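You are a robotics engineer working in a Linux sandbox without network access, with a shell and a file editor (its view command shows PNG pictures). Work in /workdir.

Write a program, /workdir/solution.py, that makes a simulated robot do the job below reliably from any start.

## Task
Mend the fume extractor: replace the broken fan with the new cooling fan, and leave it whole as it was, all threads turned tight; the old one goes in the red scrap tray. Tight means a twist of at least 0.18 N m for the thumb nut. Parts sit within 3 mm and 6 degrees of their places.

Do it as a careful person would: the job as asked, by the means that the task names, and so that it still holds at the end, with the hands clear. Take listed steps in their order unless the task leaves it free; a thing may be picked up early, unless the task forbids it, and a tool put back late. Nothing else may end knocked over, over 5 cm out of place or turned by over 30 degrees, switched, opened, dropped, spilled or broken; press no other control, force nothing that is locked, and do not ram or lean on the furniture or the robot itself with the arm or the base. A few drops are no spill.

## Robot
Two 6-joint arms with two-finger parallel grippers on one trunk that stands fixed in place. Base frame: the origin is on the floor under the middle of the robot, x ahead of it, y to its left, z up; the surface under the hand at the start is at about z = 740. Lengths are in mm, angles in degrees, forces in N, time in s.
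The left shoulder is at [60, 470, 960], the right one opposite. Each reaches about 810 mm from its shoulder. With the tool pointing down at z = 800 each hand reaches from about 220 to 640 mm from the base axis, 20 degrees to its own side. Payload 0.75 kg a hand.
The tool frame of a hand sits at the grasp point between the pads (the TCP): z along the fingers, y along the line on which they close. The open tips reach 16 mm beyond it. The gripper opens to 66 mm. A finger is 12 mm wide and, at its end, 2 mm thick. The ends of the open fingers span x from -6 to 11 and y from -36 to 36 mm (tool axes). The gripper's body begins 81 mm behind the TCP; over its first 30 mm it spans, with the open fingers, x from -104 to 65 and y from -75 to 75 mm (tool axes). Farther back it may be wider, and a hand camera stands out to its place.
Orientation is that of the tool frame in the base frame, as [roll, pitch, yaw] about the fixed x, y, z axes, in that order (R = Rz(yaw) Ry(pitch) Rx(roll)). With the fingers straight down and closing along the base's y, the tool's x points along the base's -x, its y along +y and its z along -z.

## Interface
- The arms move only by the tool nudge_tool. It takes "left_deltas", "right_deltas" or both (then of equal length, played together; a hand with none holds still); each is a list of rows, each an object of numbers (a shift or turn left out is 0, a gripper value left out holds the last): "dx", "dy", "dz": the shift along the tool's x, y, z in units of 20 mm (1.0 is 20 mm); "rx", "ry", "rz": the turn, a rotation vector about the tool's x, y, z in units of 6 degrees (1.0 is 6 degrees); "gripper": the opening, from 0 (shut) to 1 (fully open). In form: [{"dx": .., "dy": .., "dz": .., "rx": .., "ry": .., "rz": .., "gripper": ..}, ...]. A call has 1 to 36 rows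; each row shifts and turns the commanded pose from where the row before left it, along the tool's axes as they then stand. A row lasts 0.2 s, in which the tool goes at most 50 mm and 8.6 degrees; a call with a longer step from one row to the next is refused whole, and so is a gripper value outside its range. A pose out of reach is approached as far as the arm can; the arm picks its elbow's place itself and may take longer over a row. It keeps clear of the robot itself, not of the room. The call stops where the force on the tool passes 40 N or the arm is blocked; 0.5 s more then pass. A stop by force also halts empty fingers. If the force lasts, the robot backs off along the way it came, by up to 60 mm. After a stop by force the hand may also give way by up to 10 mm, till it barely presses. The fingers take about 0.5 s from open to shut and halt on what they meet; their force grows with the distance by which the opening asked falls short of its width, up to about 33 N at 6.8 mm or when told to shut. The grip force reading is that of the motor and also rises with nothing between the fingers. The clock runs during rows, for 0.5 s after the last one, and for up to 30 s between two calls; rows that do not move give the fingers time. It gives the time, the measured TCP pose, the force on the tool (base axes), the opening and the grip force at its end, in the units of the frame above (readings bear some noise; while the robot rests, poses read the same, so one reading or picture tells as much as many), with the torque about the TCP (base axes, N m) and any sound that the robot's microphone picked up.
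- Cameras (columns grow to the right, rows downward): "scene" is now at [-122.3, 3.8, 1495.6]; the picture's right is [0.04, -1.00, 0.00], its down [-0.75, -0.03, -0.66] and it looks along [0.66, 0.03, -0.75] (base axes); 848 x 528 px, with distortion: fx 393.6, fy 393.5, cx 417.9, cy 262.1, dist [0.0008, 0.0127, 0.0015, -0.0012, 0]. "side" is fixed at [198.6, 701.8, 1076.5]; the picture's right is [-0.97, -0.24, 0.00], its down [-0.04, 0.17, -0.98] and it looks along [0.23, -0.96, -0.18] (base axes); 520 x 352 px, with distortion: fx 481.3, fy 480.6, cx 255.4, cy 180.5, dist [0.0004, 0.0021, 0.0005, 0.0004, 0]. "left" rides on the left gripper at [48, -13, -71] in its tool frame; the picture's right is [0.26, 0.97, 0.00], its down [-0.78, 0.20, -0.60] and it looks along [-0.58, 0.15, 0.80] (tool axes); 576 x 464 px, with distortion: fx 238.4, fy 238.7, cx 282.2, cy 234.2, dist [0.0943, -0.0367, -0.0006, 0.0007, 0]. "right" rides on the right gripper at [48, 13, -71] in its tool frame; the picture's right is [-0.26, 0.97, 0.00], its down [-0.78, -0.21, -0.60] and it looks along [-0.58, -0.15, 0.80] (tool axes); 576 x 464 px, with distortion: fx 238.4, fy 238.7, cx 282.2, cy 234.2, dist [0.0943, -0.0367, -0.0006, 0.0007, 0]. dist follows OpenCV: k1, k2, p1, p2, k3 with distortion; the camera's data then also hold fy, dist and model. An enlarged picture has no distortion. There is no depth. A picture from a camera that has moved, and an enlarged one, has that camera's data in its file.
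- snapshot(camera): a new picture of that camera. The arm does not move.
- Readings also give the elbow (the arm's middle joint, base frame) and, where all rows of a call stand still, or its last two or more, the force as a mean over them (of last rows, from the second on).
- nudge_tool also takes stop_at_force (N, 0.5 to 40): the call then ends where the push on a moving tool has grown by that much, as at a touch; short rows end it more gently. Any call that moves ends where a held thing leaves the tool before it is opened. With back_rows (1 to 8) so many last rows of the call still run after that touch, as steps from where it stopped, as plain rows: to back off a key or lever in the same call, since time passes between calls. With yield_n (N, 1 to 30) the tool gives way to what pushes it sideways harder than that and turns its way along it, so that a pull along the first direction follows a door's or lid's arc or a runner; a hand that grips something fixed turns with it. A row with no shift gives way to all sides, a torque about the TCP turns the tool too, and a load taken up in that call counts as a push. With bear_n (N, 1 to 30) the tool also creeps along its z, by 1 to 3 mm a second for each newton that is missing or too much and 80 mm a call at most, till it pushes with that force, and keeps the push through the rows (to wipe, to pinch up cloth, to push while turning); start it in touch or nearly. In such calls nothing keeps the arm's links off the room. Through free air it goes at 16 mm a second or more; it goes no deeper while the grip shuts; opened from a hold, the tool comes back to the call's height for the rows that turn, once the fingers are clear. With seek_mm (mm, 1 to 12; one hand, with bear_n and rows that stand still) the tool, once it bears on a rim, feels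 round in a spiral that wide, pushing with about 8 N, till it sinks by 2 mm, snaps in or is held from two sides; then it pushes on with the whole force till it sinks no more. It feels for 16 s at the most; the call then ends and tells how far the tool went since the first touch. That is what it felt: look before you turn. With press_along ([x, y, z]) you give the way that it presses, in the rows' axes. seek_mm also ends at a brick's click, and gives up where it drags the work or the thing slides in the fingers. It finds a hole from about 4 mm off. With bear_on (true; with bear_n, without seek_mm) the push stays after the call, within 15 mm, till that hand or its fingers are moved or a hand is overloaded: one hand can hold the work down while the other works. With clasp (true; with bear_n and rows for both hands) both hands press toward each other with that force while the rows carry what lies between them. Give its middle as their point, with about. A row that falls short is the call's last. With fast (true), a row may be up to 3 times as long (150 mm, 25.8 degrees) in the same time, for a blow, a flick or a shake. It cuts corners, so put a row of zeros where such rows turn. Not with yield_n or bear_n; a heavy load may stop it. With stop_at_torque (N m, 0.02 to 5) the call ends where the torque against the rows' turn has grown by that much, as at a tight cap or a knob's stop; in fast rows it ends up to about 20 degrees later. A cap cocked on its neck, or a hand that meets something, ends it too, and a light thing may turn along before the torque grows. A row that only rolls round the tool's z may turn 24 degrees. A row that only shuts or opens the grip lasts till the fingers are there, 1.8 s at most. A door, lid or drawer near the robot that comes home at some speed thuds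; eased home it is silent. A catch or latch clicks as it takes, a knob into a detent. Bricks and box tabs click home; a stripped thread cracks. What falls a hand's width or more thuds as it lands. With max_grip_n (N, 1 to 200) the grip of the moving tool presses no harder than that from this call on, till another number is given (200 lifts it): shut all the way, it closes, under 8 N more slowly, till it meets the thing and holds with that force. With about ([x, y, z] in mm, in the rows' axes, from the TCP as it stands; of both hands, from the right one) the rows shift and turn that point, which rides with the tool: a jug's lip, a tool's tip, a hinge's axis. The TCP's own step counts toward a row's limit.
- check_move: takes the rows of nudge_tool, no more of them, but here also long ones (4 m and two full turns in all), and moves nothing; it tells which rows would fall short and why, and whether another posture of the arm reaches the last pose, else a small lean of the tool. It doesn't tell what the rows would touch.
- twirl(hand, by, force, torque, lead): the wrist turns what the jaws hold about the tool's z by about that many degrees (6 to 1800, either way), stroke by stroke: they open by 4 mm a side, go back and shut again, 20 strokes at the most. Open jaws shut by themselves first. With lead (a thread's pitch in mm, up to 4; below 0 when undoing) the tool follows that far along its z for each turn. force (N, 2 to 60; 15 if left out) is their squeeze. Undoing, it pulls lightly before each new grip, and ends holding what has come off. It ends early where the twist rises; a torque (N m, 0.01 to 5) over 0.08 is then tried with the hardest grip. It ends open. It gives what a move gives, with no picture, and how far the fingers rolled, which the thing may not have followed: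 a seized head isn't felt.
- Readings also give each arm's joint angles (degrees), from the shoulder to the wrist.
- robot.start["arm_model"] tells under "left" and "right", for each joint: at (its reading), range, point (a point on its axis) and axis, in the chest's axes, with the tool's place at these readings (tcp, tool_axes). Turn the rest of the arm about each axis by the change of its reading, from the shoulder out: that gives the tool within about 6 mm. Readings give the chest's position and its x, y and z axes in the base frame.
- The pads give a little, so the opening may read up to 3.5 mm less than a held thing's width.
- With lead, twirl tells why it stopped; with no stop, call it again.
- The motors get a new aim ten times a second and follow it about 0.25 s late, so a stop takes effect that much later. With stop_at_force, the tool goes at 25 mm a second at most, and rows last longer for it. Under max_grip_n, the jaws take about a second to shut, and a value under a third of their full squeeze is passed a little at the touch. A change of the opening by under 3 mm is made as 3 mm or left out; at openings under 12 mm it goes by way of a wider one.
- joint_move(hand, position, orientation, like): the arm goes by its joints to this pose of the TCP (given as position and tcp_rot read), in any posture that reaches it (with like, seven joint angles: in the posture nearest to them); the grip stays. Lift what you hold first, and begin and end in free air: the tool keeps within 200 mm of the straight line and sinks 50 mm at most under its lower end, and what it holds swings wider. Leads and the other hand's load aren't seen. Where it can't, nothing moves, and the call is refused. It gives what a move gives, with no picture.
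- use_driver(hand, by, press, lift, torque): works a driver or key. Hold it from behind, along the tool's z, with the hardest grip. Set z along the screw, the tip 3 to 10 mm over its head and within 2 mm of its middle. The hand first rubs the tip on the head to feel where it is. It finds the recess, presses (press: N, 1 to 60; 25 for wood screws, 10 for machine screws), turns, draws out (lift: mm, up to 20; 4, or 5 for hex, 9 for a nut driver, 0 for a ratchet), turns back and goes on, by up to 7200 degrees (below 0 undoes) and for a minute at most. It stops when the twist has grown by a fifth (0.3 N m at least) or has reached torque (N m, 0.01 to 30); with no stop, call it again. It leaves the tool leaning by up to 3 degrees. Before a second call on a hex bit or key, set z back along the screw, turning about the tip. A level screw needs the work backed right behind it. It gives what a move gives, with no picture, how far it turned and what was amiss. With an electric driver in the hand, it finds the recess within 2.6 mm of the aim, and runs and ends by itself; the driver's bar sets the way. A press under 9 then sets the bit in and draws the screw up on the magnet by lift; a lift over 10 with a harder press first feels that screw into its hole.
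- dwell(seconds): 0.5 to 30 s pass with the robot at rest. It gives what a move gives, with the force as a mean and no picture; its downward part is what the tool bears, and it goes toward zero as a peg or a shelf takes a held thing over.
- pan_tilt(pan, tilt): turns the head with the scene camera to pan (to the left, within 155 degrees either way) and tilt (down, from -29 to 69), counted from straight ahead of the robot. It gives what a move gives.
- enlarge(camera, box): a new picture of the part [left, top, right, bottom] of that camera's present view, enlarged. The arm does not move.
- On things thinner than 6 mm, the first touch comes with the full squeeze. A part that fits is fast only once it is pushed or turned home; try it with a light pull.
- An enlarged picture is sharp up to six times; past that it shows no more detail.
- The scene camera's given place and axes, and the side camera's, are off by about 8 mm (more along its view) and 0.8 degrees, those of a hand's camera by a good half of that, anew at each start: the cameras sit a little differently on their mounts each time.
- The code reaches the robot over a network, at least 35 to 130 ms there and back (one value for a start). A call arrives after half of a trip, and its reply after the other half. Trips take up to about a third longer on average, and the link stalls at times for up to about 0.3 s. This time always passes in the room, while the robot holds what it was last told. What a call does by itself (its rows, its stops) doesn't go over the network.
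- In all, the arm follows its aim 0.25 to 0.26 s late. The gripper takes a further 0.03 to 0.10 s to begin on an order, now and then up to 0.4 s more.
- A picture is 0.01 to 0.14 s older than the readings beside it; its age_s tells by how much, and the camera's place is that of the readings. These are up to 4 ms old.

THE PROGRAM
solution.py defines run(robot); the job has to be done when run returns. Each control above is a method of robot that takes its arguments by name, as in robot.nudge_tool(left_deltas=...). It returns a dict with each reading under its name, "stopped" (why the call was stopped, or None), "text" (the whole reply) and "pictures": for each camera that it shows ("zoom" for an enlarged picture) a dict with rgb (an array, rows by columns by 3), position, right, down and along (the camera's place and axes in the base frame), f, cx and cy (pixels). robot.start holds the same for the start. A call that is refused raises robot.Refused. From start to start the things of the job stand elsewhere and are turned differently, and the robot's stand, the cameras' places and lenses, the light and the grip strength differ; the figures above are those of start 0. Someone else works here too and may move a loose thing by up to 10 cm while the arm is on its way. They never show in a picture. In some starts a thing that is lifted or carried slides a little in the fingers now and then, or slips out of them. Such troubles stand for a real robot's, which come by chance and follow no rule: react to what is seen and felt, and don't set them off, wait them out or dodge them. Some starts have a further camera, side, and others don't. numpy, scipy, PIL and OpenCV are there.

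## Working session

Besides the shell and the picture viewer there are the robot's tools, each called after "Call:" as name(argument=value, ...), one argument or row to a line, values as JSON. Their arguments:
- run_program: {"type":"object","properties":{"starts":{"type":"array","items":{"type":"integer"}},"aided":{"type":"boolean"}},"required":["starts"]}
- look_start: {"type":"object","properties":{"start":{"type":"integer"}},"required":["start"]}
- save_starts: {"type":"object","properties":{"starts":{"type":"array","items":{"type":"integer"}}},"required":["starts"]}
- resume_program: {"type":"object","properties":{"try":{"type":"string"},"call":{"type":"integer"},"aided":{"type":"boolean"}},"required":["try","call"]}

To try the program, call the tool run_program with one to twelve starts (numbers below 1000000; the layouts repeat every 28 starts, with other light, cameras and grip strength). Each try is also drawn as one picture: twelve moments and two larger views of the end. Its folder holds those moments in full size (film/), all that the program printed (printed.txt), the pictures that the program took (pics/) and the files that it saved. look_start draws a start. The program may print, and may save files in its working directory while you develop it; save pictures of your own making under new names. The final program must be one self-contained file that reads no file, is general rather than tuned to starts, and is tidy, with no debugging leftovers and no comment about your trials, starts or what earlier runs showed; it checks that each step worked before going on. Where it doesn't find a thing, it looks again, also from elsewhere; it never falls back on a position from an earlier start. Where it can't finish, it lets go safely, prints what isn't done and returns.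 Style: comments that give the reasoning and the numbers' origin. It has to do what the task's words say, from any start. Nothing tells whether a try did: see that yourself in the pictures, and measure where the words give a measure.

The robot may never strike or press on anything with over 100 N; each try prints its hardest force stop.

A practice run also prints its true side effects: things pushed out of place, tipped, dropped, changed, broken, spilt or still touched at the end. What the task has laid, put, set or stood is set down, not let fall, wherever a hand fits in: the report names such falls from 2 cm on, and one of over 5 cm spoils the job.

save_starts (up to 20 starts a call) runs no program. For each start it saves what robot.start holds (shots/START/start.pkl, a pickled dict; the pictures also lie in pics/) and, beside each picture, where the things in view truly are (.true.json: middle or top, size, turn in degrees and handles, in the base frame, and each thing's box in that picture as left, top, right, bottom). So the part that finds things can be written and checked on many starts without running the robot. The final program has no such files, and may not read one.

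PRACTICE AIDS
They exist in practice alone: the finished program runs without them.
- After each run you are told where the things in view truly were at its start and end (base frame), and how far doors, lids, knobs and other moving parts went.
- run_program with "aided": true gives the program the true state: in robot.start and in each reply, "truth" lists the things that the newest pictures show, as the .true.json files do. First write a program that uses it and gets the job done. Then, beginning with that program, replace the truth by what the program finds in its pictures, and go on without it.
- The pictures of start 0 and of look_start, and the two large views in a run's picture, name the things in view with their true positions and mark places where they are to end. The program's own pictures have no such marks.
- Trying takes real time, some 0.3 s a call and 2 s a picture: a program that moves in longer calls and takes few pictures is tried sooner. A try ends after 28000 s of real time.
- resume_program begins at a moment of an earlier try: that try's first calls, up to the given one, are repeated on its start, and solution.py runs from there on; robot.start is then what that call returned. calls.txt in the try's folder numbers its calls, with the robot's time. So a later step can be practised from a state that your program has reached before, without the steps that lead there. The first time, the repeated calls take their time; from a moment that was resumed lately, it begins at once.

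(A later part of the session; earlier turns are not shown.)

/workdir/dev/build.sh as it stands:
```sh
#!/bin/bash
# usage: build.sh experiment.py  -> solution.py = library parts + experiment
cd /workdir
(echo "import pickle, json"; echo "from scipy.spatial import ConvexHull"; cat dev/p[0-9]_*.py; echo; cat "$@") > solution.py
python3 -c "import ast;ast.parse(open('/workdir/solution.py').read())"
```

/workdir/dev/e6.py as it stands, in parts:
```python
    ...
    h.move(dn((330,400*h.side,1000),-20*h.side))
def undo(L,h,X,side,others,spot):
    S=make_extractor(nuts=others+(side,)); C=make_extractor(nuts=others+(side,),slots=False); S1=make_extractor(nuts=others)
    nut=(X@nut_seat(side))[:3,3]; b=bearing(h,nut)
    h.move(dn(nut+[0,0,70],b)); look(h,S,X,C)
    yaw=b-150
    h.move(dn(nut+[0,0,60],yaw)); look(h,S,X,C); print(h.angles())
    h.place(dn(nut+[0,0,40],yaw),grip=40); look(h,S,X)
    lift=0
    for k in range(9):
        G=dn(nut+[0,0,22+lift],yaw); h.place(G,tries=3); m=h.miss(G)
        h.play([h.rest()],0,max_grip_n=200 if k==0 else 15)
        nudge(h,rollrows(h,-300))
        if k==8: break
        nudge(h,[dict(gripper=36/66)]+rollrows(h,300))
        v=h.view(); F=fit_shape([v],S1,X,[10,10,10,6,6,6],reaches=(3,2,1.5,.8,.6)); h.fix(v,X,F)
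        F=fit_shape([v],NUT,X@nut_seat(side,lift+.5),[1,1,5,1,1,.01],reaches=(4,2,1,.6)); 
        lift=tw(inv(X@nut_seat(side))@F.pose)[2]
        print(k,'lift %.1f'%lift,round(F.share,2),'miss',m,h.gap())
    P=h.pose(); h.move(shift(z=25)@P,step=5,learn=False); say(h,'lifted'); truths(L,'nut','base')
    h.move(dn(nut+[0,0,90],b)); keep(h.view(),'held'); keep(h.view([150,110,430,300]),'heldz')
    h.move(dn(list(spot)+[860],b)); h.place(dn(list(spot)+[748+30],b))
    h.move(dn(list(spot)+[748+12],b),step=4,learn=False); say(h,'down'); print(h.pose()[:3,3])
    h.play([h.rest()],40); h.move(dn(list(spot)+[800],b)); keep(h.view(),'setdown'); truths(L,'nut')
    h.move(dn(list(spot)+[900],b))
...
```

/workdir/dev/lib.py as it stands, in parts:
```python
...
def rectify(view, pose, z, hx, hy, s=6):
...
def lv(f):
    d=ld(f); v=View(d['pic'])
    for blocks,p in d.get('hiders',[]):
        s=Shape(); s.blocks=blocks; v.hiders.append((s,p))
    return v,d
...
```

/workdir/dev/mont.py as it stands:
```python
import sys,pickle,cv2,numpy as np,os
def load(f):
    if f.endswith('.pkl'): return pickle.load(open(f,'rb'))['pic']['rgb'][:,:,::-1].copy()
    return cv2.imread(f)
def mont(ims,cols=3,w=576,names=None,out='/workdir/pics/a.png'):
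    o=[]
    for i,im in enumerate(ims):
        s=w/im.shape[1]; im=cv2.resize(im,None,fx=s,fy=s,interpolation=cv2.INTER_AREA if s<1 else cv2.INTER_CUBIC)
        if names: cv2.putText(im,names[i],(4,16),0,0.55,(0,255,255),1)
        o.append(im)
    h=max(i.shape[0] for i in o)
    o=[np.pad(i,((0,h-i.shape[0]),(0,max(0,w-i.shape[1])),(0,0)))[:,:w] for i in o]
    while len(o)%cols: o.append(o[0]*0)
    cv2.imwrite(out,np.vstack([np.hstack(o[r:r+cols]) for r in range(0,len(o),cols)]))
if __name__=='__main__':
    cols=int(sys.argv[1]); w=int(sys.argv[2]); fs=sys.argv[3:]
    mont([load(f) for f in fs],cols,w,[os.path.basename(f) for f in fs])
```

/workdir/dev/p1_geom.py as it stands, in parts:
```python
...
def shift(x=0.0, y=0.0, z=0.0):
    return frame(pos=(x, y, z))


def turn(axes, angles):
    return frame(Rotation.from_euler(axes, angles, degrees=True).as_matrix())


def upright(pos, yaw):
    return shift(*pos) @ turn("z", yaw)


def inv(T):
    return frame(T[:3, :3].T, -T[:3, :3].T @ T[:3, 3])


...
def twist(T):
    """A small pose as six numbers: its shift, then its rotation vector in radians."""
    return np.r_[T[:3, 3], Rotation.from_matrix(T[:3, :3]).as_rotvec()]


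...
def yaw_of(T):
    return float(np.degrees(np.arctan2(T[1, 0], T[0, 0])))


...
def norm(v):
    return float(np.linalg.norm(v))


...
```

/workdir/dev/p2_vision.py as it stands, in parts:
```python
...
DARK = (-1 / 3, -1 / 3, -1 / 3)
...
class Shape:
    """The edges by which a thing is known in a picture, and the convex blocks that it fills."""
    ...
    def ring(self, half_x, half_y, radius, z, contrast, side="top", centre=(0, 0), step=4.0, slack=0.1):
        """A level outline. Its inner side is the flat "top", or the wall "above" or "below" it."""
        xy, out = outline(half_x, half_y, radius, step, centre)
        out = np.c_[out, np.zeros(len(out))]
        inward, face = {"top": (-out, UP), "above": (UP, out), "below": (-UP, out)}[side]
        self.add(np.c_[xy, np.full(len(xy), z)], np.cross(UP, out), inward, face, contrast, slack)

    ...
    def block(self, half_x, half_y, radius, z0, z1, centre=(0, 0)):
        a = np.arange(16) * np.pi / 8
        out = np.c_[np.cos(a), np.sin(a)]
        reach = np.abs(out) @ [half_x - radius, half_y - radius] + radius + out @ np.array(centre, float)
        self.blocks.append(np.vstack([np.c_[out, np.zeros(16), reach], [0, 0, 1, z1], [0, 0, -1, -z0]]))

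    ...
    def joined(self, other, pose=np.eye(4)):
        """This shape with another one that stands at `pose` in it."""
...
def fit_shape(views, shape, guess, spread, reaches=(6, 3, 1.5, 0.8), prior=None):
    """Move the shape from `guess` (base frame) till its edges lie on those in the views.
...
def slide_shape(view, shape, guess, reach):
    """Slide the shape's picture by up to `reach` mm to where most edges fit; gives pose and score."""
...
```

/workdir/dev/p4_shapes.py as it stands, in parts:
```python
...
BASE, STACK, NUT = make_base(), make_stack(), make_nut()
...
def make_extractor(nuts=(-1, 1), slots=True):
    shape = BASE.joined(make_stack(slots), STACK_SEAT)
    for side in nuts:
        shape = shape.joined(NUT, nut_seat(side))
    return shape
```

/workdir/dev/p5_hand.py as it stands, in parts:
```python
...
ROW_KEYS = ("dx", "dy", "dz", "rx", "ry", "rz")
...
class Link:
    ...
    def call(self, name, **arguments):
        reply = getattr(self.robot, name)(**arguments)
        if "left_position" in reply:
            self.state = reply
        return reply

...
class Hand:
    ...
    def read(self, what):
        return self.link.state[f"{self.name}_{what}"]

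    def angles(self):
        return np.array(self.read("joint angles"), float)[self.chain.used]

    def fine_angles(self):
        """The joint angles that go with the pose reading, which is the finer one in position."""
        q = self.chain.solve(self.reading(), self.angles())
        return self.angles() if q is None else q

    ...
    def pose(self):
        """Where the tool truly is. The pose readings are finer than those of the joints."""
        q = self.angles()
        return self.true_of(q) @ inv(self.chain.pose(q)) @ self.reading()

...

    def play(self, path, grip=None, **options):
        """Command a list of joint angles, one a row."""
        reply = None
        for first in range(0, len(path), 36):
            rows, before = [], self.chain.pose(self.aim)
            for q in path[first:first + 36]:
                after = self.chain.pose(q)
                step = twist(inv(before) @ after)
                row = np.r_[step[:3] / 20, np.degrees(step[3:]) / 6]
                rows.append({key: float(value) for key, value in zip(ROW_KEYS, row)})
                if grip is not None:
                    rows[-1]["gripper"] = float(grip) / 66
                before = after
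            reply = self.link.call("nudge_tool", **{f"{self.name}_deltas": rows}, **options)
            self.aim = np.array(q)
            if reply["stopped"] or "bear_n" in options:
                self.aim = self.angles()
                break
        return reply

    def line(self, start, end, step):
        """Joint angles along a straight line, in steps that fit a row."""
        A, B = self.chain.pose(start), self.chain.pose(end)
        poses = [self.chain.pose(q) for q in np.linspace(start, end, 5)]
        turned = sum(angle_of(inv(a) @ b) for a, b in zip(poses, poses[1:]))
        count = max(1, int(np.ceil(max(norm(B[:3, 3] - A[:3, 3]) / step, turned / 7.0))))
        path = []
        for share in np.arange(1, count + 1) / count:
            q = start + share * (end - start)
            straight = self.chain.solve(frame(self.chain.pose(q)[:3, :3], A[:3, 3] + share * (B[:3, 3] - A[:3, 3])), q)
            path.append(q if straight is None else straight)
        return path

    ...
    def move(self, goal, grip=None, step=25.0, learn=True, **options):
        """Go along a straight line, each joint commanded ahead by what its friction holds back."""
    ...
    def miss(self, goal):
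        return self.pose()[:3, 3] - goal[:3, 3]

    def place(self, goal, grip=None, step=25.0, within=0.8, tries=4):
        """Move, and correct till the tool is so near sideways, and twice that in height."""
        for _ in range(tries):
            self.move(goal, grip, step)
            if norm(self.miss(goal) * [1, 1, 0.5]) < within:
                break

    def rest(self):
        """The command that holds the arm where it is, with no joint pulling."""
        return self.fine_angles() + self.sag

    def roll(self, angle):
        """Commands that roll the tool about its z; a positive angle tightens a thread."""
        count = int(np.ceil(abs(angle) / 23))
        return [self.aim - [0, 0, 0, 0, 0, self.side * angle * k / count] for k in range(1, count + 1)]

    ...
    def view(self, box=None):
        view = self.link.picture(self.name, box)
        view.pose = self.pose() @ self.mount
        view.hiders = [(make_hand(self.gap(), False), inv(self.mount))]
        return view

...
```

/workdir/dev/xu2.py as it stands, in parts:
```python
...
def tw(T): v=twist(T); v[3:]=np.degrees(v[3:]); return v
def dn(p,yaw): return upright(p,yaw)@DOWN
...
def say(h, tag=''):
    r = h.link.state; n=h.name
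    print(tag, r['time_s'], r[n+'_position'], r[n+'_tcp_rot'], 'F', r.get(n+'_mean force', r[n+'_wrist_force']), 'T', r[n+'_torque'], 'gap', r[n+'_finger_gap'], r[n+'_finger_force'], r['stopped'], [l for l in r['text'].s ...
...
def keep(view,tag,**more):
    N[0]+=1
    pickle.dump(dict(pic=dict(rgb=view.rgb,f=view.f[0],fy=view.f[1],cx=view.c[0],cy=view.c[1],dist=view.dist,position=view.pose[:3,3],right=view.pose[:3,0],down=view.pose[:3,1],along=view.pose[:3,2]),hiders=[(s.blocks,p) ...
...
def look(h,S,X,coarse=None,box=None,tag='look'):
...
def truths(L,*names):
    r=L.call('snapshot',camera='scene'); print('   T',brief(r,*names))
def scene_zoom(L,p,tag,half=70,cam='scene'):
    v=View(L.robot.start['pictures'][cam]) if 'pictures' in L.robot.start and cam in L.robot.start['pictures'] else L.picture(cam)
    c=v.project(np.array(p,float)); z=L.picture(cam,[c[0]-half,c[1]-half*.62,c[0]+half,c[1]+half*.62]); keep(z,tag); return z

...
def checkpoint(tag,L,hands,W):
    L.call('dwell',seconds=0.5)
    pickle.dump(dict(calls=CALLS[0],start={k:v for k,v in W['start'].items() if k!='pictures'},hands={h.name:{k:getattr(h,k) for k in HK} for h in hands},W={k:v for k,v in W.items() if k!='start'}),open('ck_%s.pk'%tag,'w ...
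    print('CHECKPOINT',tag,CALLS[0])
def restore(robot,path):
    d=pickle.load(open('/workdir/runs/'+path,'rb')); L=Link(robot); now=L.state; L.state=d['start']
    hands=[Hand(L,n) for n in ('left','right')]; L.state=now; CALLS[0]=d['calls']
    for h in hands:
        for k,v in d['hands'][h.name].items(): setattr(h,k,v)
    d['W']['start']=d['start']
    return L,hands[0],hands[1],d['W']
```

View /workdir/pics/a.png

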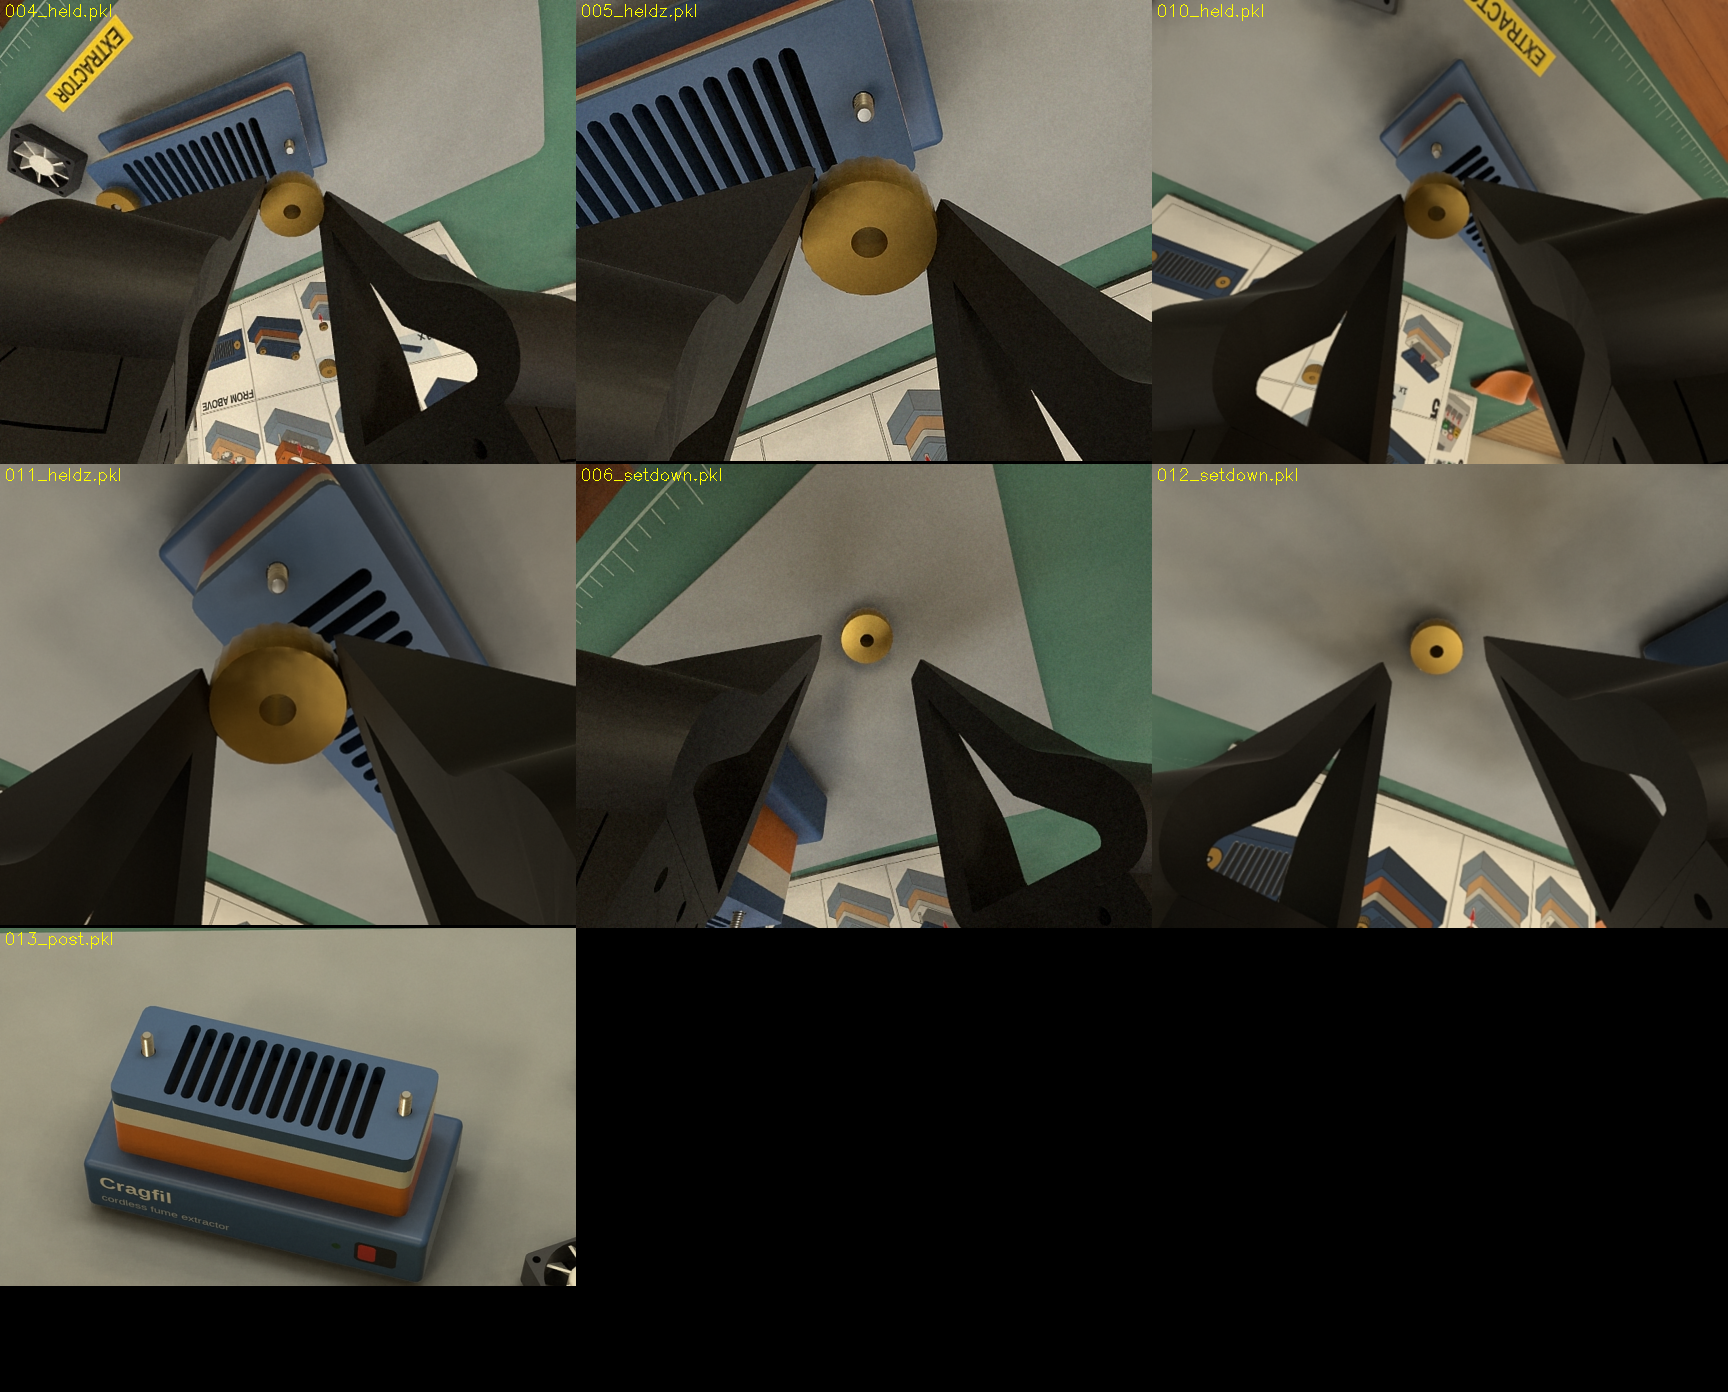

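```bash
cd /workdir && python3 - <<'EOF'
s=open('dev/e6.py').read()
head=s[:s.index('def undo(')]
open('dev/xu2.py','a').write(head)
open('dev/e6.py','w').write(s[s.index('def undo('):])
EOF
cat > dev/e7.py <<'EOF'
def run(robot):
    L,l,r,W=restore(robot,'013_start20/ck_nuts_off.pk'); X=W['X']=upright([402,2,748],-106)
    S=make_extractor(nuts=()); C=make_extractor(nuts=(),slots=False)
    h=l; yaw=yaw_of(X); c=X[:3,3]
    h.move(dn(c+[0,0,170],yaw),grip=66); look(h,S,X,C); print(h.angles())
    h.place(dn(c+[0,0,115],yaw)); look(h,S,X,C)
    h.move(dn(c+[0,0,90],yaw),step=8); look(h,S,X)
    G=dn(c+[0,0,62],yaw); h.place(G,step=6); print('miss',h.miss(G)); keep(h.view(),'open')
    h.play([h.rest()],0,max_grip_n=200); say(h,'shut'); keep(h.view(),'shut')
    P=h.pose()
    for dz in (10,30,70):
        h.move(shift(z=dz)@P,step=4,learn=False); say(h,'up'); print(tw(inv(P)@h.pose())); truths(L,'base','shroud','filter','grille')
        scene_zoom(L,c+[0,0,90],'up',80)
    keep(h.view(),'held')
    checkpoint('lifted',L,(l,r),W)
    h.move(dn((440,200,748+140),yaw),step=15); h.move(dn((440,200,748+40),yaw),step=10); truths(L,'base','shroud','filter','grille','fan')
    scene_zoom(L,c+[0,0,40],'bare',55)
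    r.move(dn(c+[0,0,140],yaw+180),grip=66); keep(r.view(),'bare'); keep(r.view([130,20,450,280]),'barez')
    checkpoint('aside',L,(l,r),W)
    print([t for t in L.call('snapshot',camera='right')['truth'] if 'fan' in t['name']])
EOF
dev/build.sh dev/xu2.py dev/e7.py
```

```text
(no output)
```

Call:
resume_program(
  try="runs/013_start20",
  call=160,
  aided=true,
)

```text
start 20: the program ran to its end; ended at 286 s after 40 calls; force stops 0; side effects: fx shroud is still touched; picture: runs/014_start20/film.png
truly, at the start (base frame, mm): fume extractor base middle [405.0, 4.0, 797.0], turned -105.0 degrees; cooling fan middle [332.0, -156.0, 758.0], turned 112.0 degrees; fan shroud middle [405.0, 4.0, 800.0], turned -105.0 degrees; carbon filter middle [405.0, 4.0, 818.0], turned -105.0 degrees; intake grille middle [405.0, 4.0, 830.0], turned -105.0 degrees; thumb nut middle [421.0, 67.0, 842.0], turned -105.0 degrees; thumb nut middle [389.0, -59.0, 842.0], turned -105.0 degrees; red scrap tray top [393.0, -320.0, 752.0], turned 175.0 degrees; grey parts board middle [439.0, -53.0, 744.0], turned -88.0 degrees; red scrap tray middle [393.0, -320.0, 763.0], turned 175.0 degrees; fume extractor leaflet middle [715.0, -40.0, 873.0], turned -90.0 degrees
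truly, at the end (base frame, mm): fume extractor base middle [403.0, 2.0, 797.0], turned -105.0 degrees; cooling fan middle [410.0, 26.0, 798.0], turned -105.0 degrees; cooling fan middle [332.0, -156.0, 758.0], turned 112.0 degrees; fan shroud middle [432.0, 206.0, 771.0], turned -105.0 degrees; carbon filter middle [432.0, 206.0, 789.0], turned -105.0 degrees; intake grille middle [432.0, 206.0, 801.0], turned -105.0 degrees; thumb nut middle [344.0, 194.0, 755.0], turned -113.0 degrees; thumb nut middle [474.0, -181.0, 755.0], turned -95.0 degrees; broken fan middle [396.0, -23.0, 798.0], turned -105.0 degrees; red scrap tray top [393.0, -320.0, 752.0], turned 175.0 degrees; grey parts board middle [439.0, -53.0, 744.0], turned -88.0 degrees; orange cloth middle [654.0, 427.0, 766.0], its own corners [[540.0, 469.0, 741.0], [680.0, 443.0, 741.0], [796.0, 349.0, 741.0], [598.0, 468.0, 800.0]], 19% lying open; fume extractor leaflet middle [715.0, -40.0, 873.0], turned -90.0 degrees; red scrap tray middle [393.0, -320.0, 763.0], turned 175.0 degrees
  55.5  27.8  -0.3  98.4 -52.6]
  look left 0.98 [ 0.68  1.31  0.11  0.13 -0.03 -0.05] err [ 0.6   0.42 -1.63  0.22 -0.02  3.5 ] [ 0.78  5.71 -3.67]
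  look left 0.97 [-0.39 -0.1  -0.18  0.    0.17  0.06] err [ 0.59  0.42 -1.61  0.33 -0.13  3.42] [ 0.89  5.98 -3.34]
miss [ 2.58 -3.99  7.31]
shut 265.1 [404.2, 0.2, 818.4] [-179.8, -0.5, 71.1] F [-6.4, 8.8, -1.7] T [-0.1, -0.14, 0.05] gap 57.2 32.0 None []
up 266.6 [404.1, 0.1, 826.9] [-179.6, -0.6, 71.0] F [7.7, -11.9, -2.7] T [0.09, 0.16, 0.01] gap 57.2 32.0 None []
[-0.13 -0.08 -8.51  0.19  0.11  0.11]
   T [('fume extractor base', [403.0, 2.0, 797.0], -105.0, 0), ('fan shroud', [403.0, 1.0, 811.0], -105.0, 0), ('carbon filter', [403.0, 1.0, 829.0], -105.0, 0), ('intake grille', [403.0, 1.0, 841.0], -105.0, 0)]
up 268.8 [403.9, 0.3, 842.4] [-179.3, -1.0, 71.3] F [0.4, -2.0, -6.1] T [-0.15, -0.07, 0.02] gap 57.2 32.4 None []
[  0.05  -0.35 -24.01   0.47   0.53  -0.18]
   T [('fume extractor base', [403.0, 2.0, 797.0], -105.0, 0), ('fan shroud', [403.0, 1.0, 826.0], -105.0, 1), ('carbon filter', [403.0, 1.0, 845.0], -105.0, 1), ('intake grille', [403.0, 1.0, 856.0], -105.0, 1)]
up 272.3 [404.5, -1.6, 886.3] [-179.5, -0.6, 71.0] F [-1.5, 1.9, -4.4] T [-0.09, -0.11, 0.03] gap 57.2 32.3 None []
[ -1.47   0.5  -67.92   0.29   0.12   0.17]
   T [('fume extractor base', [403.0, 2.0, 797.0], -105.0, 0), ('fan shroud', [404.0, -1.0, 870.0], -105.0, 0), ('carbon filter', [403.0, -1.0, 888.0], -105.0, 0), ('intake grille', [403.0, -1.0, 900.0], -105.0, 0)]
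CHECKPOINT lifted 190
   T [('fume extractor base', [403.0, 2.0, 797.0], -105.0, 0), ('cooling fan', [410.0, 26.0, 798.0], -105.0, 0), ('cooling fan', [332.0, -156.0, 758.0], 112.0, 0), ('fan shroud', [433.0, 205.0, 772.0], -105.0, 1), ('carbon filter', [433.0, 205.0, 790.0], -105.0, 1), ('intake grille', [433.0, 206.0, 802.0], -105.0, 1), ('broken fan', [396.0, -23.0, 798.0], -105.0, 0)]
CHECKPOINT aside 199
[{'name': 'cooling fan', 'centre': [410.0, 26.0, 798.0], 'size': [50.0, 50.0, 20.0], 'yaw': -105.0, 'tilt': 0, 'foot_top_z': [788.0, 808.0]}, {'name': 'cooling fan', 'centre': [332.0, -156.0, 758.0], 'size': [50.0, 50.0, 20.0], 'yaw': 112.0, 'tilt': 0, 'foot_top_z': [748.0, 768.0]}, {'name': 'fan shroud', 'centre': [432.0, 206.0, 771.0], 'size': [152.0, 58.0, 24.0], 'yaw': -105.0, 'tilt': 1, 'foot_top_z': [758.0, 783.0]}, {'name': 'broken fan', 'centre': [396.0, -23.0, 798.0], 'size': [50.0, 50.0, 20.0], 'yaw': -105.0, 'tilt': 0, 'foot_top_z': [788.0, 808.0]}]
```

```bash
cd /workdir && python3 dev/mont.py 3 576 runs/014_start20/00[3-9]*.pkl runs/014_start20/01*.pkl; head -8 runs/014_start20/printed.txt
```

```text
  look left 0.93 [ 2.55  6.13 -0.33  0.29  0.3  -2.26] err [ 0.52  0.34 -1.71  0.16 -0.01  3.36] [ 0.5   4.55 -4.77]
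[ 53.7  55.5  27.8  -0.3  98.4 -52.6]
  look left 0.98 [ 0.68  1.31  0.11  0.13 -0.03 -0.05] err [ 0.6   0.42 -1.63  0.22 -0.02  3.5 ] [ 0.78  5.71 -3.67]
  look left 0.97 [-0.39 -0.1  -0.18  0.    0.17  0.06] err [ 0.59  0.42 -1.61  0.33 -0.13  3.42] [ 0.89  5.98 -3.34]
miss [ 2.58 -3.99  7.31]
shut 265.1 [404.2, 0.2, 818.4] [-179.8, -0.5, 71.1] F [-6.4, 8.8, -1.7] T [-0.1, -0.14, 0.05] gap 57.2 32.0 None []
up 266.6 [404.1, 0.1, 826.9] [-179.6, -0.6, 71.0] F [7.7, -11.9, -2.7] T [0.09, 0.16, 0.01] gap 57.2 32.0 None []
[-0.13 -0.08 -8.51  0.19  0.11  0.11]
```

View /workdir/pics/a.png

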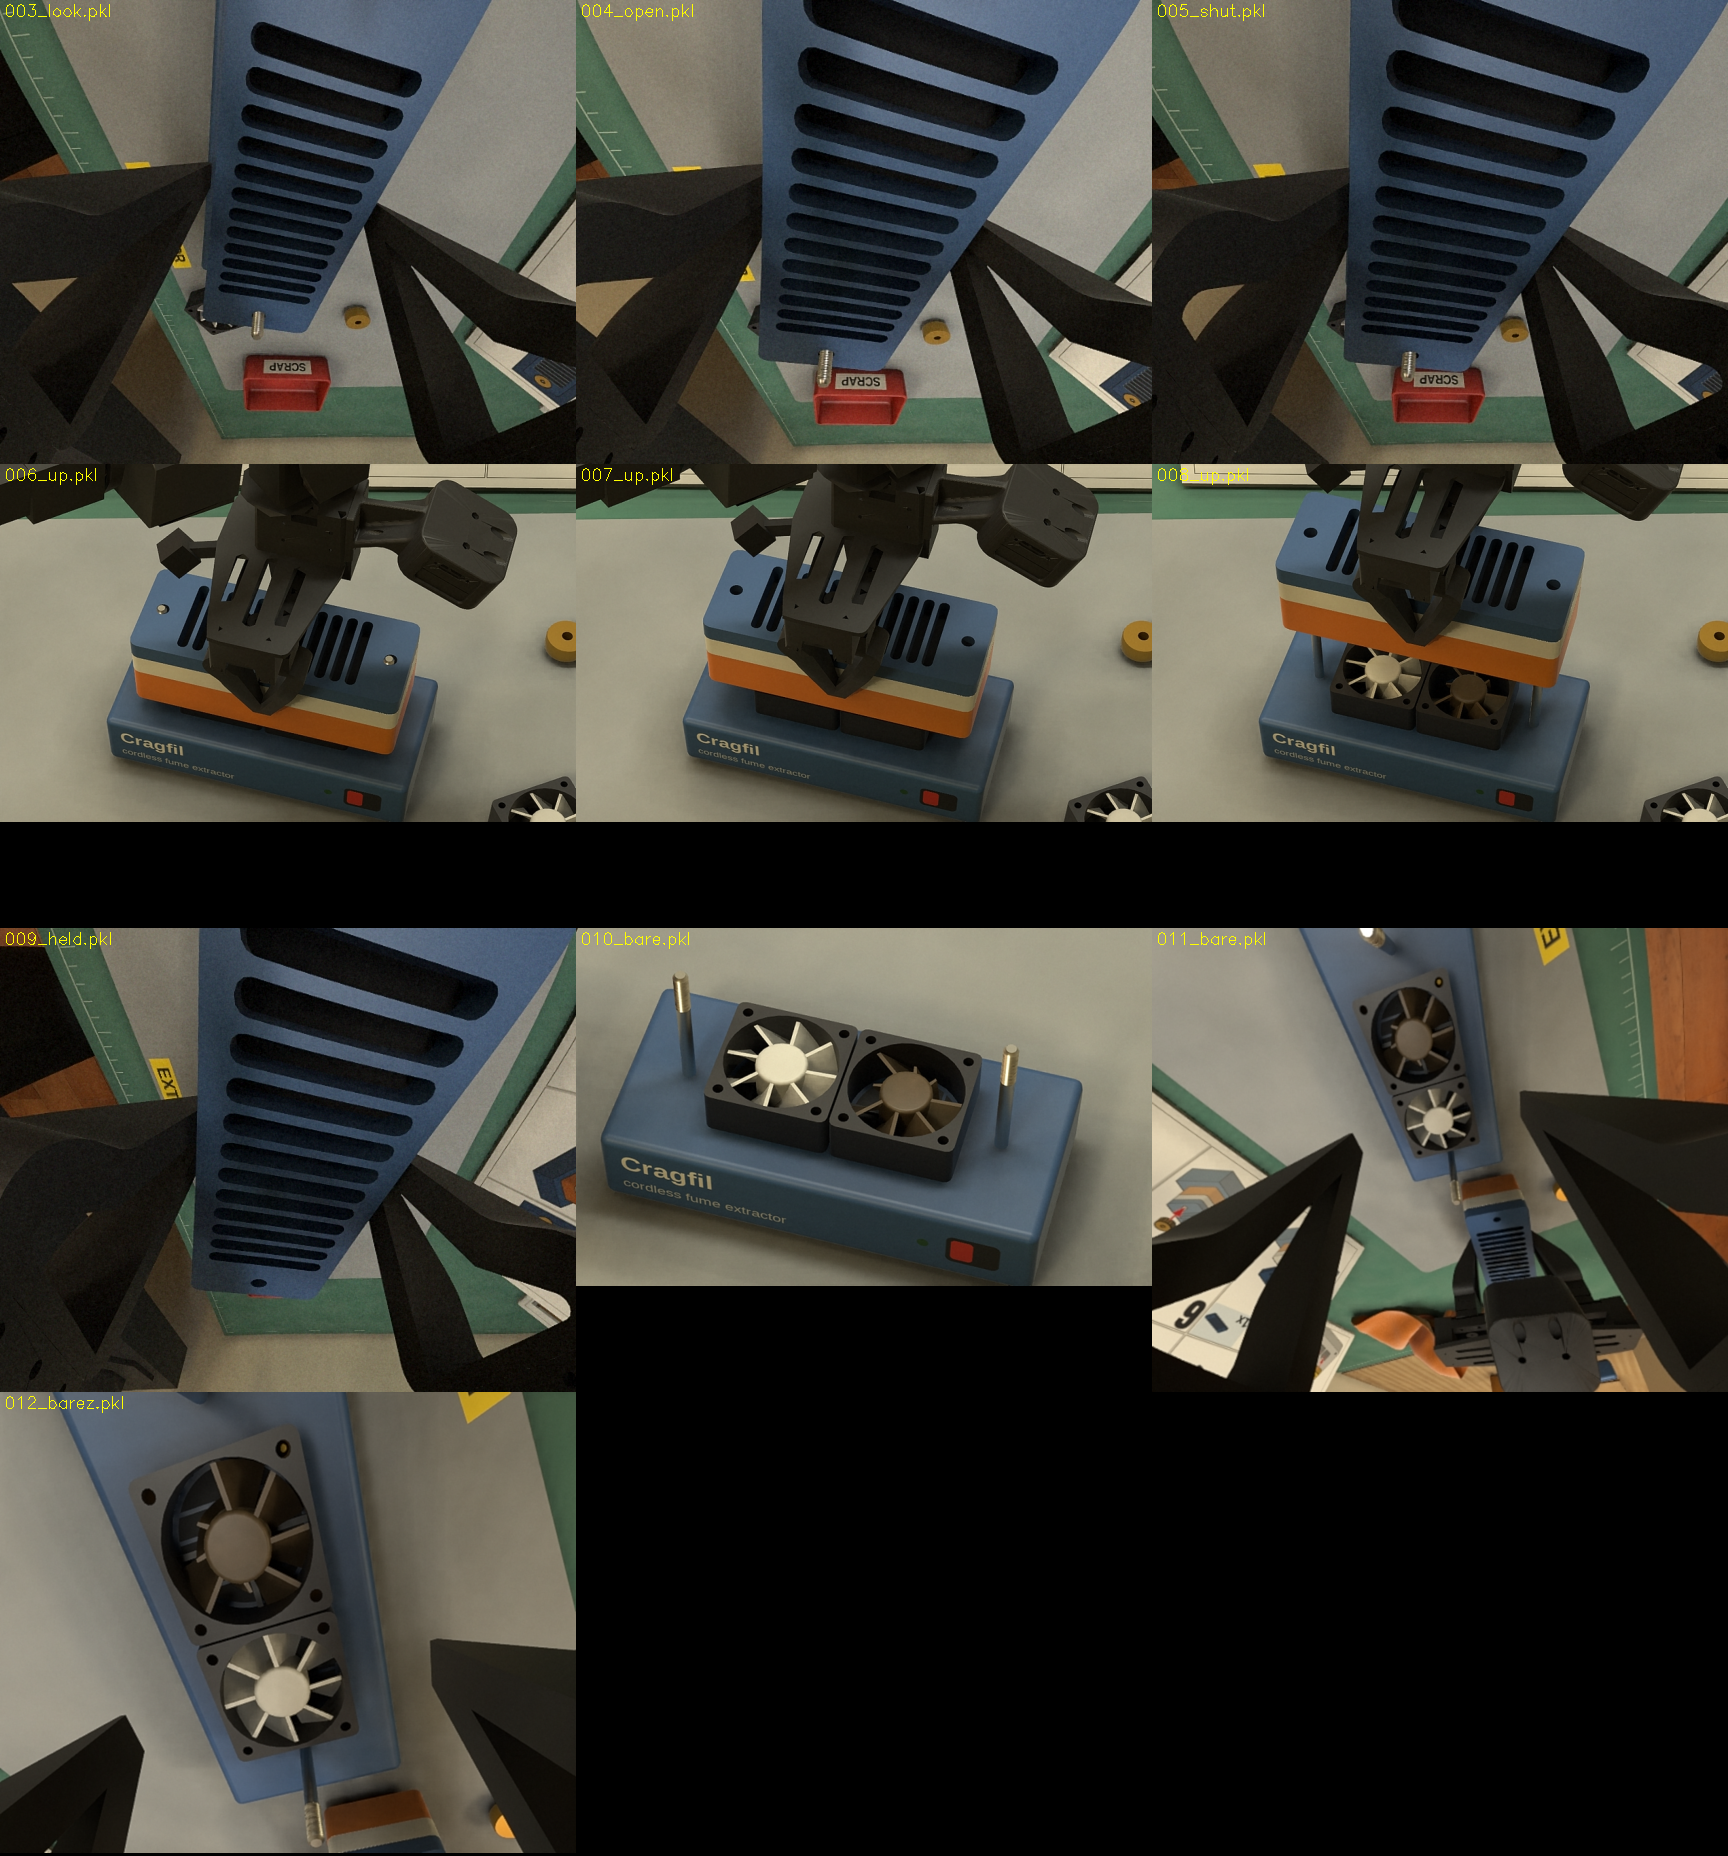

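```bash
cd /workdir && cat > dev/e8.py <<'EOF'
def run(robot):
    L,l,r,W=restore(robot,'013_start20/ck_nuts_off.pk'); X=W['X']=upright([402,2,748],-106)
    S=make_extractor(nuts=()); C=make_extractor(nuts=(),slots=False)
    h=l; yaw=yaw_of(X); c=X[:3,3]
    print(h.sag,h.drag)
    h.move(dn(c+[0,0,170],yaw),grip=66); look(h,S,X,C)
    h.place(dn(c+[0,0,115],yaw)); look(h,S,X,C)
    h.move(dn(c+[0,0,90],yaw),step=8); look(h,S,X)
    r.move(upright(c+[0,0,75],yaw+180)@shift(x=-170)@turn('y',115)@shift(z=0)); 
    for z in (80,74,68,62,62,56):
        G=dn(c+[0,0,z],yaw); h.move(G,step=6); print(z,'miss',h.miss(G),'lag',h.aim-h.fine_angles(),'sag',h.sag,h.drag, h.read('wrist_force'))
    keep(r.view(),'side'); scene_zoom(L,c+[0,0,90],'s',60,'side')
EOF
dev/build.sh dev/xu2.py dev/e8.py
```

```text
(no output)
```

Call:
resume_program(
  try="runs/013_start20",
  call=160,
  aided=true,
)

```text
start 20: the program crashed; ended at 258 s after 9 calls; force stops 0; side effects: none; picture: runs/015_start20/film.png
truly, at the start (base frame, mm): fume extractor base middle [405.0, 4.0, 797.0], turned -105.0 degrees; cooling fan middle [332.0, -156.0, 758.0], turned 112.0 degrees; fan shroud middle [405.0, 4.0, 800.0], turned -105.0 degrees; carbon filter middle [405.0, 4.0, 818.0], turned -105.0 degrees; intake grille middle [405.0, 4.0, 830.0], turned -105.0 degrees; thumb nut middle [421.0, 67.0, 842.0], turned -105.0 degrees; thumb nut middle [389.0, -59.0, 842.0], turned -105.0 degrees; red scrap tray top [393.0, -320.0, 752.0], turned 175.0 degrees; grey parts board middle [439.0, -53.0, 744.0], turned -88.0 degrees; red scrap tray middle [393.0, -320.0, 763.0], turned 175.0 degrees; fume extractor leaflet middle [715.0, -40.0, 873.0], turned -90.0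 degrees
truly, at the end (base frame, mm): fume extractor base middle [402.0, 2.0, 797.0], turned -106.0 degrees; cooling fan middle [332.0, -156.0, 758.0], turned 112.0 degrees; fan shroud middle [402.0, 2.0, 800.0], turned -106.0 degrees; carbon filter middle [402.0, 2.0, 818.0], turned -106.0 degrees; intake grille middle [402.0, 2.0, 830.0], turned -106.0 degrees; thumb nut middle [344.0, 194.0, 755.0], turned -113.0 degrees; thumb nut middle [474.0, -181.0, 755.0], turned -95.0 degrees; red scrap tray top [393.0, -320.0, 752.0], turned 175.0 degrees; grey parts board middle [439.0, -53.0, 744.0], turned -88.0 degrees; red scrap tray middle [393.0, -320.0, 763.0], turned 175.0 degrees; fume extractor leaflet middle [715.0, -40.0, 873.0], turned -90.0 degrees
[ 0.09  0.14 -0.31 -0.32  0.14  0.3 ] [0.08 0.54 0.32 0.23 0.18 0.07]
  look left 0.93 [ 2.56  6.27 -0.36  0.28  0.29 -2.26] err [ 0.51  0.38 -1.8   0.16  0.03  3.37] [ 0.3   4.53 -4.75]
  look left 0.98 [-0.43  0.71 -0.59  0.03  0.24  0.02] err [ 0.57  0.39 -1.74  0.35 -0.12  3.41] [ 0.62  5.8  -3.82]
  look left 0.96 [ 0.65  0.65  0.63  0.09 -0.05  0.09] err [ 0.6   0.5  -1.64  0.36 -0.21  3.36] [ 0.7   6.38 -2.79]
Traceback (most recent call last):
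  File "solution.py", line 747, in run
    r.move(upright(c+[0,0,75],yaw+180)@shift(x=-170)@turn('y',115)@shift(z=0));
    ~~~~~~^^^^^^^^^^^^^^^^^^^^^^^^^^^^^^^^^^^^^^^^^^^^^^^^^^^^^^^^^^^^^^^^^^^^
  File "solution.py", line 620, in move
    reply = self.play(aims + aims[-1:], grip, **options)
  File "solution.py", line 586, in play
    reply = self.link.call("nudge_tool", **{f"{self.name}_deltas": rows}, **options)
  File "solution.py", line 717, in _counted
    return _call(self,name,**a)
  File "solution.py", line 506, in call
    reply = getattr(self.robot, name)(**arguments)
Refused: row 1 steps farther than a row can; nothing moved
```

```bash
cd /workdir && python3 - <<'EOF'
s=open('dev/p5_hand.py').read()
a=s.index('    def play(self'); b=s.index('    def line(self')
new='''    def play(self, path, grip=None, **options):
        """Command a list of joint angles, one a row; steps that are too long for a row are split."""
        rows, aims, before = [], [], self.aim
        for end in path:
            step = twist(inv(self.chain.pose(before)) @ self.chain.pose(end))
            rolls = np.allclose(before[:5], end[:5], atol=1e-9)
            count = max(1, int(np.ceil(max(norm(step[:3]) / 45, np.degrees(norm(step[3:])) / (23.5 if rolls else 8)))))
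            for q in np.linspace(before, end, count + 1)[1:]:
                step = twist(inv(self.chain.pose(before)) @ self.chain.pose(q))
                row = dict(zip(ROW_KEYS, map(float, np.r_[step[:3] / 20, np.degrees(step[3:]) / 6])))
                rows.append({"rz": row["rz"]} if rolls else row)
                aims.append(q)
                before = q
        if grip is not None:
            rows[0]["gripper"] = float(grip) / 66
        for first in range(0, len(rows), 36):
            reply = self.link.call("nudge_tool", **{f"{self.name}_deltas": rows[first:first + 36]}, **options)
            self.aim = aims[first:first + 36][-1]
            if reply["stopped"] or "bear_n" in options:
                self.aim = self.angles()
                break
        return reply

'''
s=s[:a]+new+s[b:]
s=s.replace('''        count = int(np.ceil(abs(angle) / 23))
        return [self.aim - [0, 0, 0, 0, 0, self.side * angle * k / count] for k in range(1, count + 1)]''','''        count = int(np.ceil(abs(angle) / 23.4))
        return [self.aim - [0, 0, 0, 0, 0, self.side * angle * k / count] for k in range(1, count + 1)]''')
open('dev/p5_hand.py','w').write(s)
EOF
sed -i '/^    r.move(upright/d; s/keep(r.view(),.side.); //' dev/e8.py; dev/build.sh dev/xu2.py dev/e8.py
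```

```text
(no output)
```

Call:
resume_program(
  try="runs/013_start20",
  call=160,
  aided=true,
)

```text
start 20: the program ran to its end; ended at 265 s after 17 calls; force stops 0; side effects: fx base is still touched; picture: runs/016_start20/film.png
truly, at the start (base frame, mm): fume extractor base middle [405.0, 4.0, 797.0], turned -105.0 degrees; cooling fan middle [332.0, -156.0, 758.0], turned 112.0 degrees; fan shroud middle [405.0, 4.0, 800.0], turned -105.0 degrees; carbon filter middle [405.0, 4.0, 818.0], turned -105.0 degrees; intake grille middle [405.0, 4.0, 830.0], turned -105.0 degrees; thumb nut middle [421.0, 67.0, 842.0], turned -105.0 degrees; thumb nut middle [389.0, -59.0, 842.0], turned -105.0 degrees; red scrap tray top [393.0, -320.0, 752.0], turned 175.0 degrees; grey parts board middle [439.0, -53.0, 744.0], turned -88.0 degrees; red scrap tray middle [393.0, -320.0, 763.0], turned 175.0 degrees; fume extractor leaflet middle [715.0, -40.0, 873.0], turned -90.0 degrees
truly, at the end (base frame, mm): fume extractor base middle [402.0, 2.0, 797.0], turned -106.0 degrees; cooling fan middle [332.0, -156.0, 758.0], turned 112.0 degrees; fan shroud middle [402.0, 2.0, 800.0], turned -106.0 degrees; carbon filter middle [402.0, 2.0, 818.0], turned -106.0 degrees; intake grille middle [402.0, 2.0, 830.0], turned -106.0 degrees; thumb nut middle [344.0, 194.0, 755.0], turned -113.0 degrees; thumb nut middle [474.0, -181.0, 755.0], turned -95.0 degrees; red scrap tray top [393.0, -320.0, 752.0], turned 175.0 degrees; grey parts board middle [439.0, -53.0, 744.0], turned -88.0 degrees; red scrap tray middle [393.0, -320.0, 763.0], turned 175.0 degrees; fume extractor leaflet middle [715.0, -40.0, 873.0], turned -90.0 degrees
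[ 0.09  0.14 -0.31 -0.32  0.14  0.3 ] [0.08 0.54 0.32 0.23 0.18 0.07]
  look left 0.93 [ 2.51  6.11 -0.32  0.27  0.32 -2.25] err [ 0.53  0.35 -1.75  0.17 -0.01  3.37] [ 0.53  4.75 -4.89]
  look left 0.98 [ 0.16  0.85 -0.06  0.06  0.11 -0.03] err [ 0.6   0.42 -1.69  0.29 -0.13  3.47] [ 0.81  6.05 -3.76]
  look left 0.97 [ 0.11  0.31  0.01  0.08 -0.01  0.09] err [ 0.59  0.42 -1.68  0.32 -0.08  3.38] [ 0.82  6.02 -3.75]
80 miss [-0.77  0.03 -1.17] lag [ 0.04  0.1   0.71 -0.09 -0.27 -0.29] sag [ 0.02 -0.64  0.2  -0.18 -0.09  0.05] [0.08 0.74 0.61 0.2  0.26 0.32] [1.8, -2.6, 1.5]
74 miss [ 0.21  0.93 -1.19] lag [ 0.06  0.17  0.45 -0.21 -0.13 -0.02] sag [ 0.02 -0.62  0.1  -0.13 -0.04  0.11] [0.08 0.76 0.51 0.16 0.21 0.26] [-3.5, 6.2, 0.3]
68 miss [0.64 0.05 1.31] lag [ 0.06  0.15  0.83  0.16 -0.44  0.21] sag [ 0.02 -0.61  0.16 -0.09 -0.09  0.06] [0.08 0.76 0.58 0.2  0.26 0.21] [0.0, 1.2, 1.8]
62 miss [-0.31  0.25 -0.73] lag [ 0.02  0.1   0.7   0.13 -0.36  0.07] sag [ 0.02 -0.63  0.15 -0.08 -0.09  0.12] [0.08 0.75 0.56 0.2  0.26 0.15] [-4.9, 5.1, 0.5]
62 miss [ 1.01 -1.67  3.02] lag [-0.02 -1.    0.76 -0.01 -0.64  0.14] sag [ 0.02 -0.68  0.26 -0.1  -0.14  0.08] [0.08 0.76 0.51 0.19 0.28 0.11] [-3.3, 4.8, -1.5]
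56 miss [ 0.7 -0.8  2.2] lag [ 0.04  0.33  0.7  -0.3  -0.21 -0.17] sag [ 0.02 -0.6   0.24 -0.1  -0.09  0.04] [0.08 0.83 0.49 0.19 0.23 0.15] [0.6, -1.0, 2.0]
```

```bash
cd /workdir && cat > dev/t8.py <<'EOF'
exec(open('/workdir/dev/lib.py').read())
X=upright([403,2,748],-105)
ims=[]
for f in ('010','012'):
    v,d=lv('runs/014_start20/%s*.pkl'%f)
    S=BASE.joined(Shape())
    for s in (-1,1):
        S.ring(25,25,3,60,DARK,centre=(25.5*s,0),slack=.6); S.block(25,25,3,40,60,centre=(25.5*s,0))
    g,sc=slide_shape(v,S,X,25)
    F=fit_shape([v],S,g,[15,15,15,4,4,4],reaches=(6,4,3,2,1,1)); print(F.share,tw(inv(X)@F.pose))
    ims.append(rectify(v,F.pose,60,80,35,s=10))
cv2.imwrite('pics/a.png',np.vstack(ims))
EOF
python3 dev/t8.py
```

```text
0.7224489795918367 [-7.12 -5.88  3.03 -1.98  1.16  0.62]
0.7135678391959799 [-3.99  5.65 -0.96  5.69  0.25  0.37]
```

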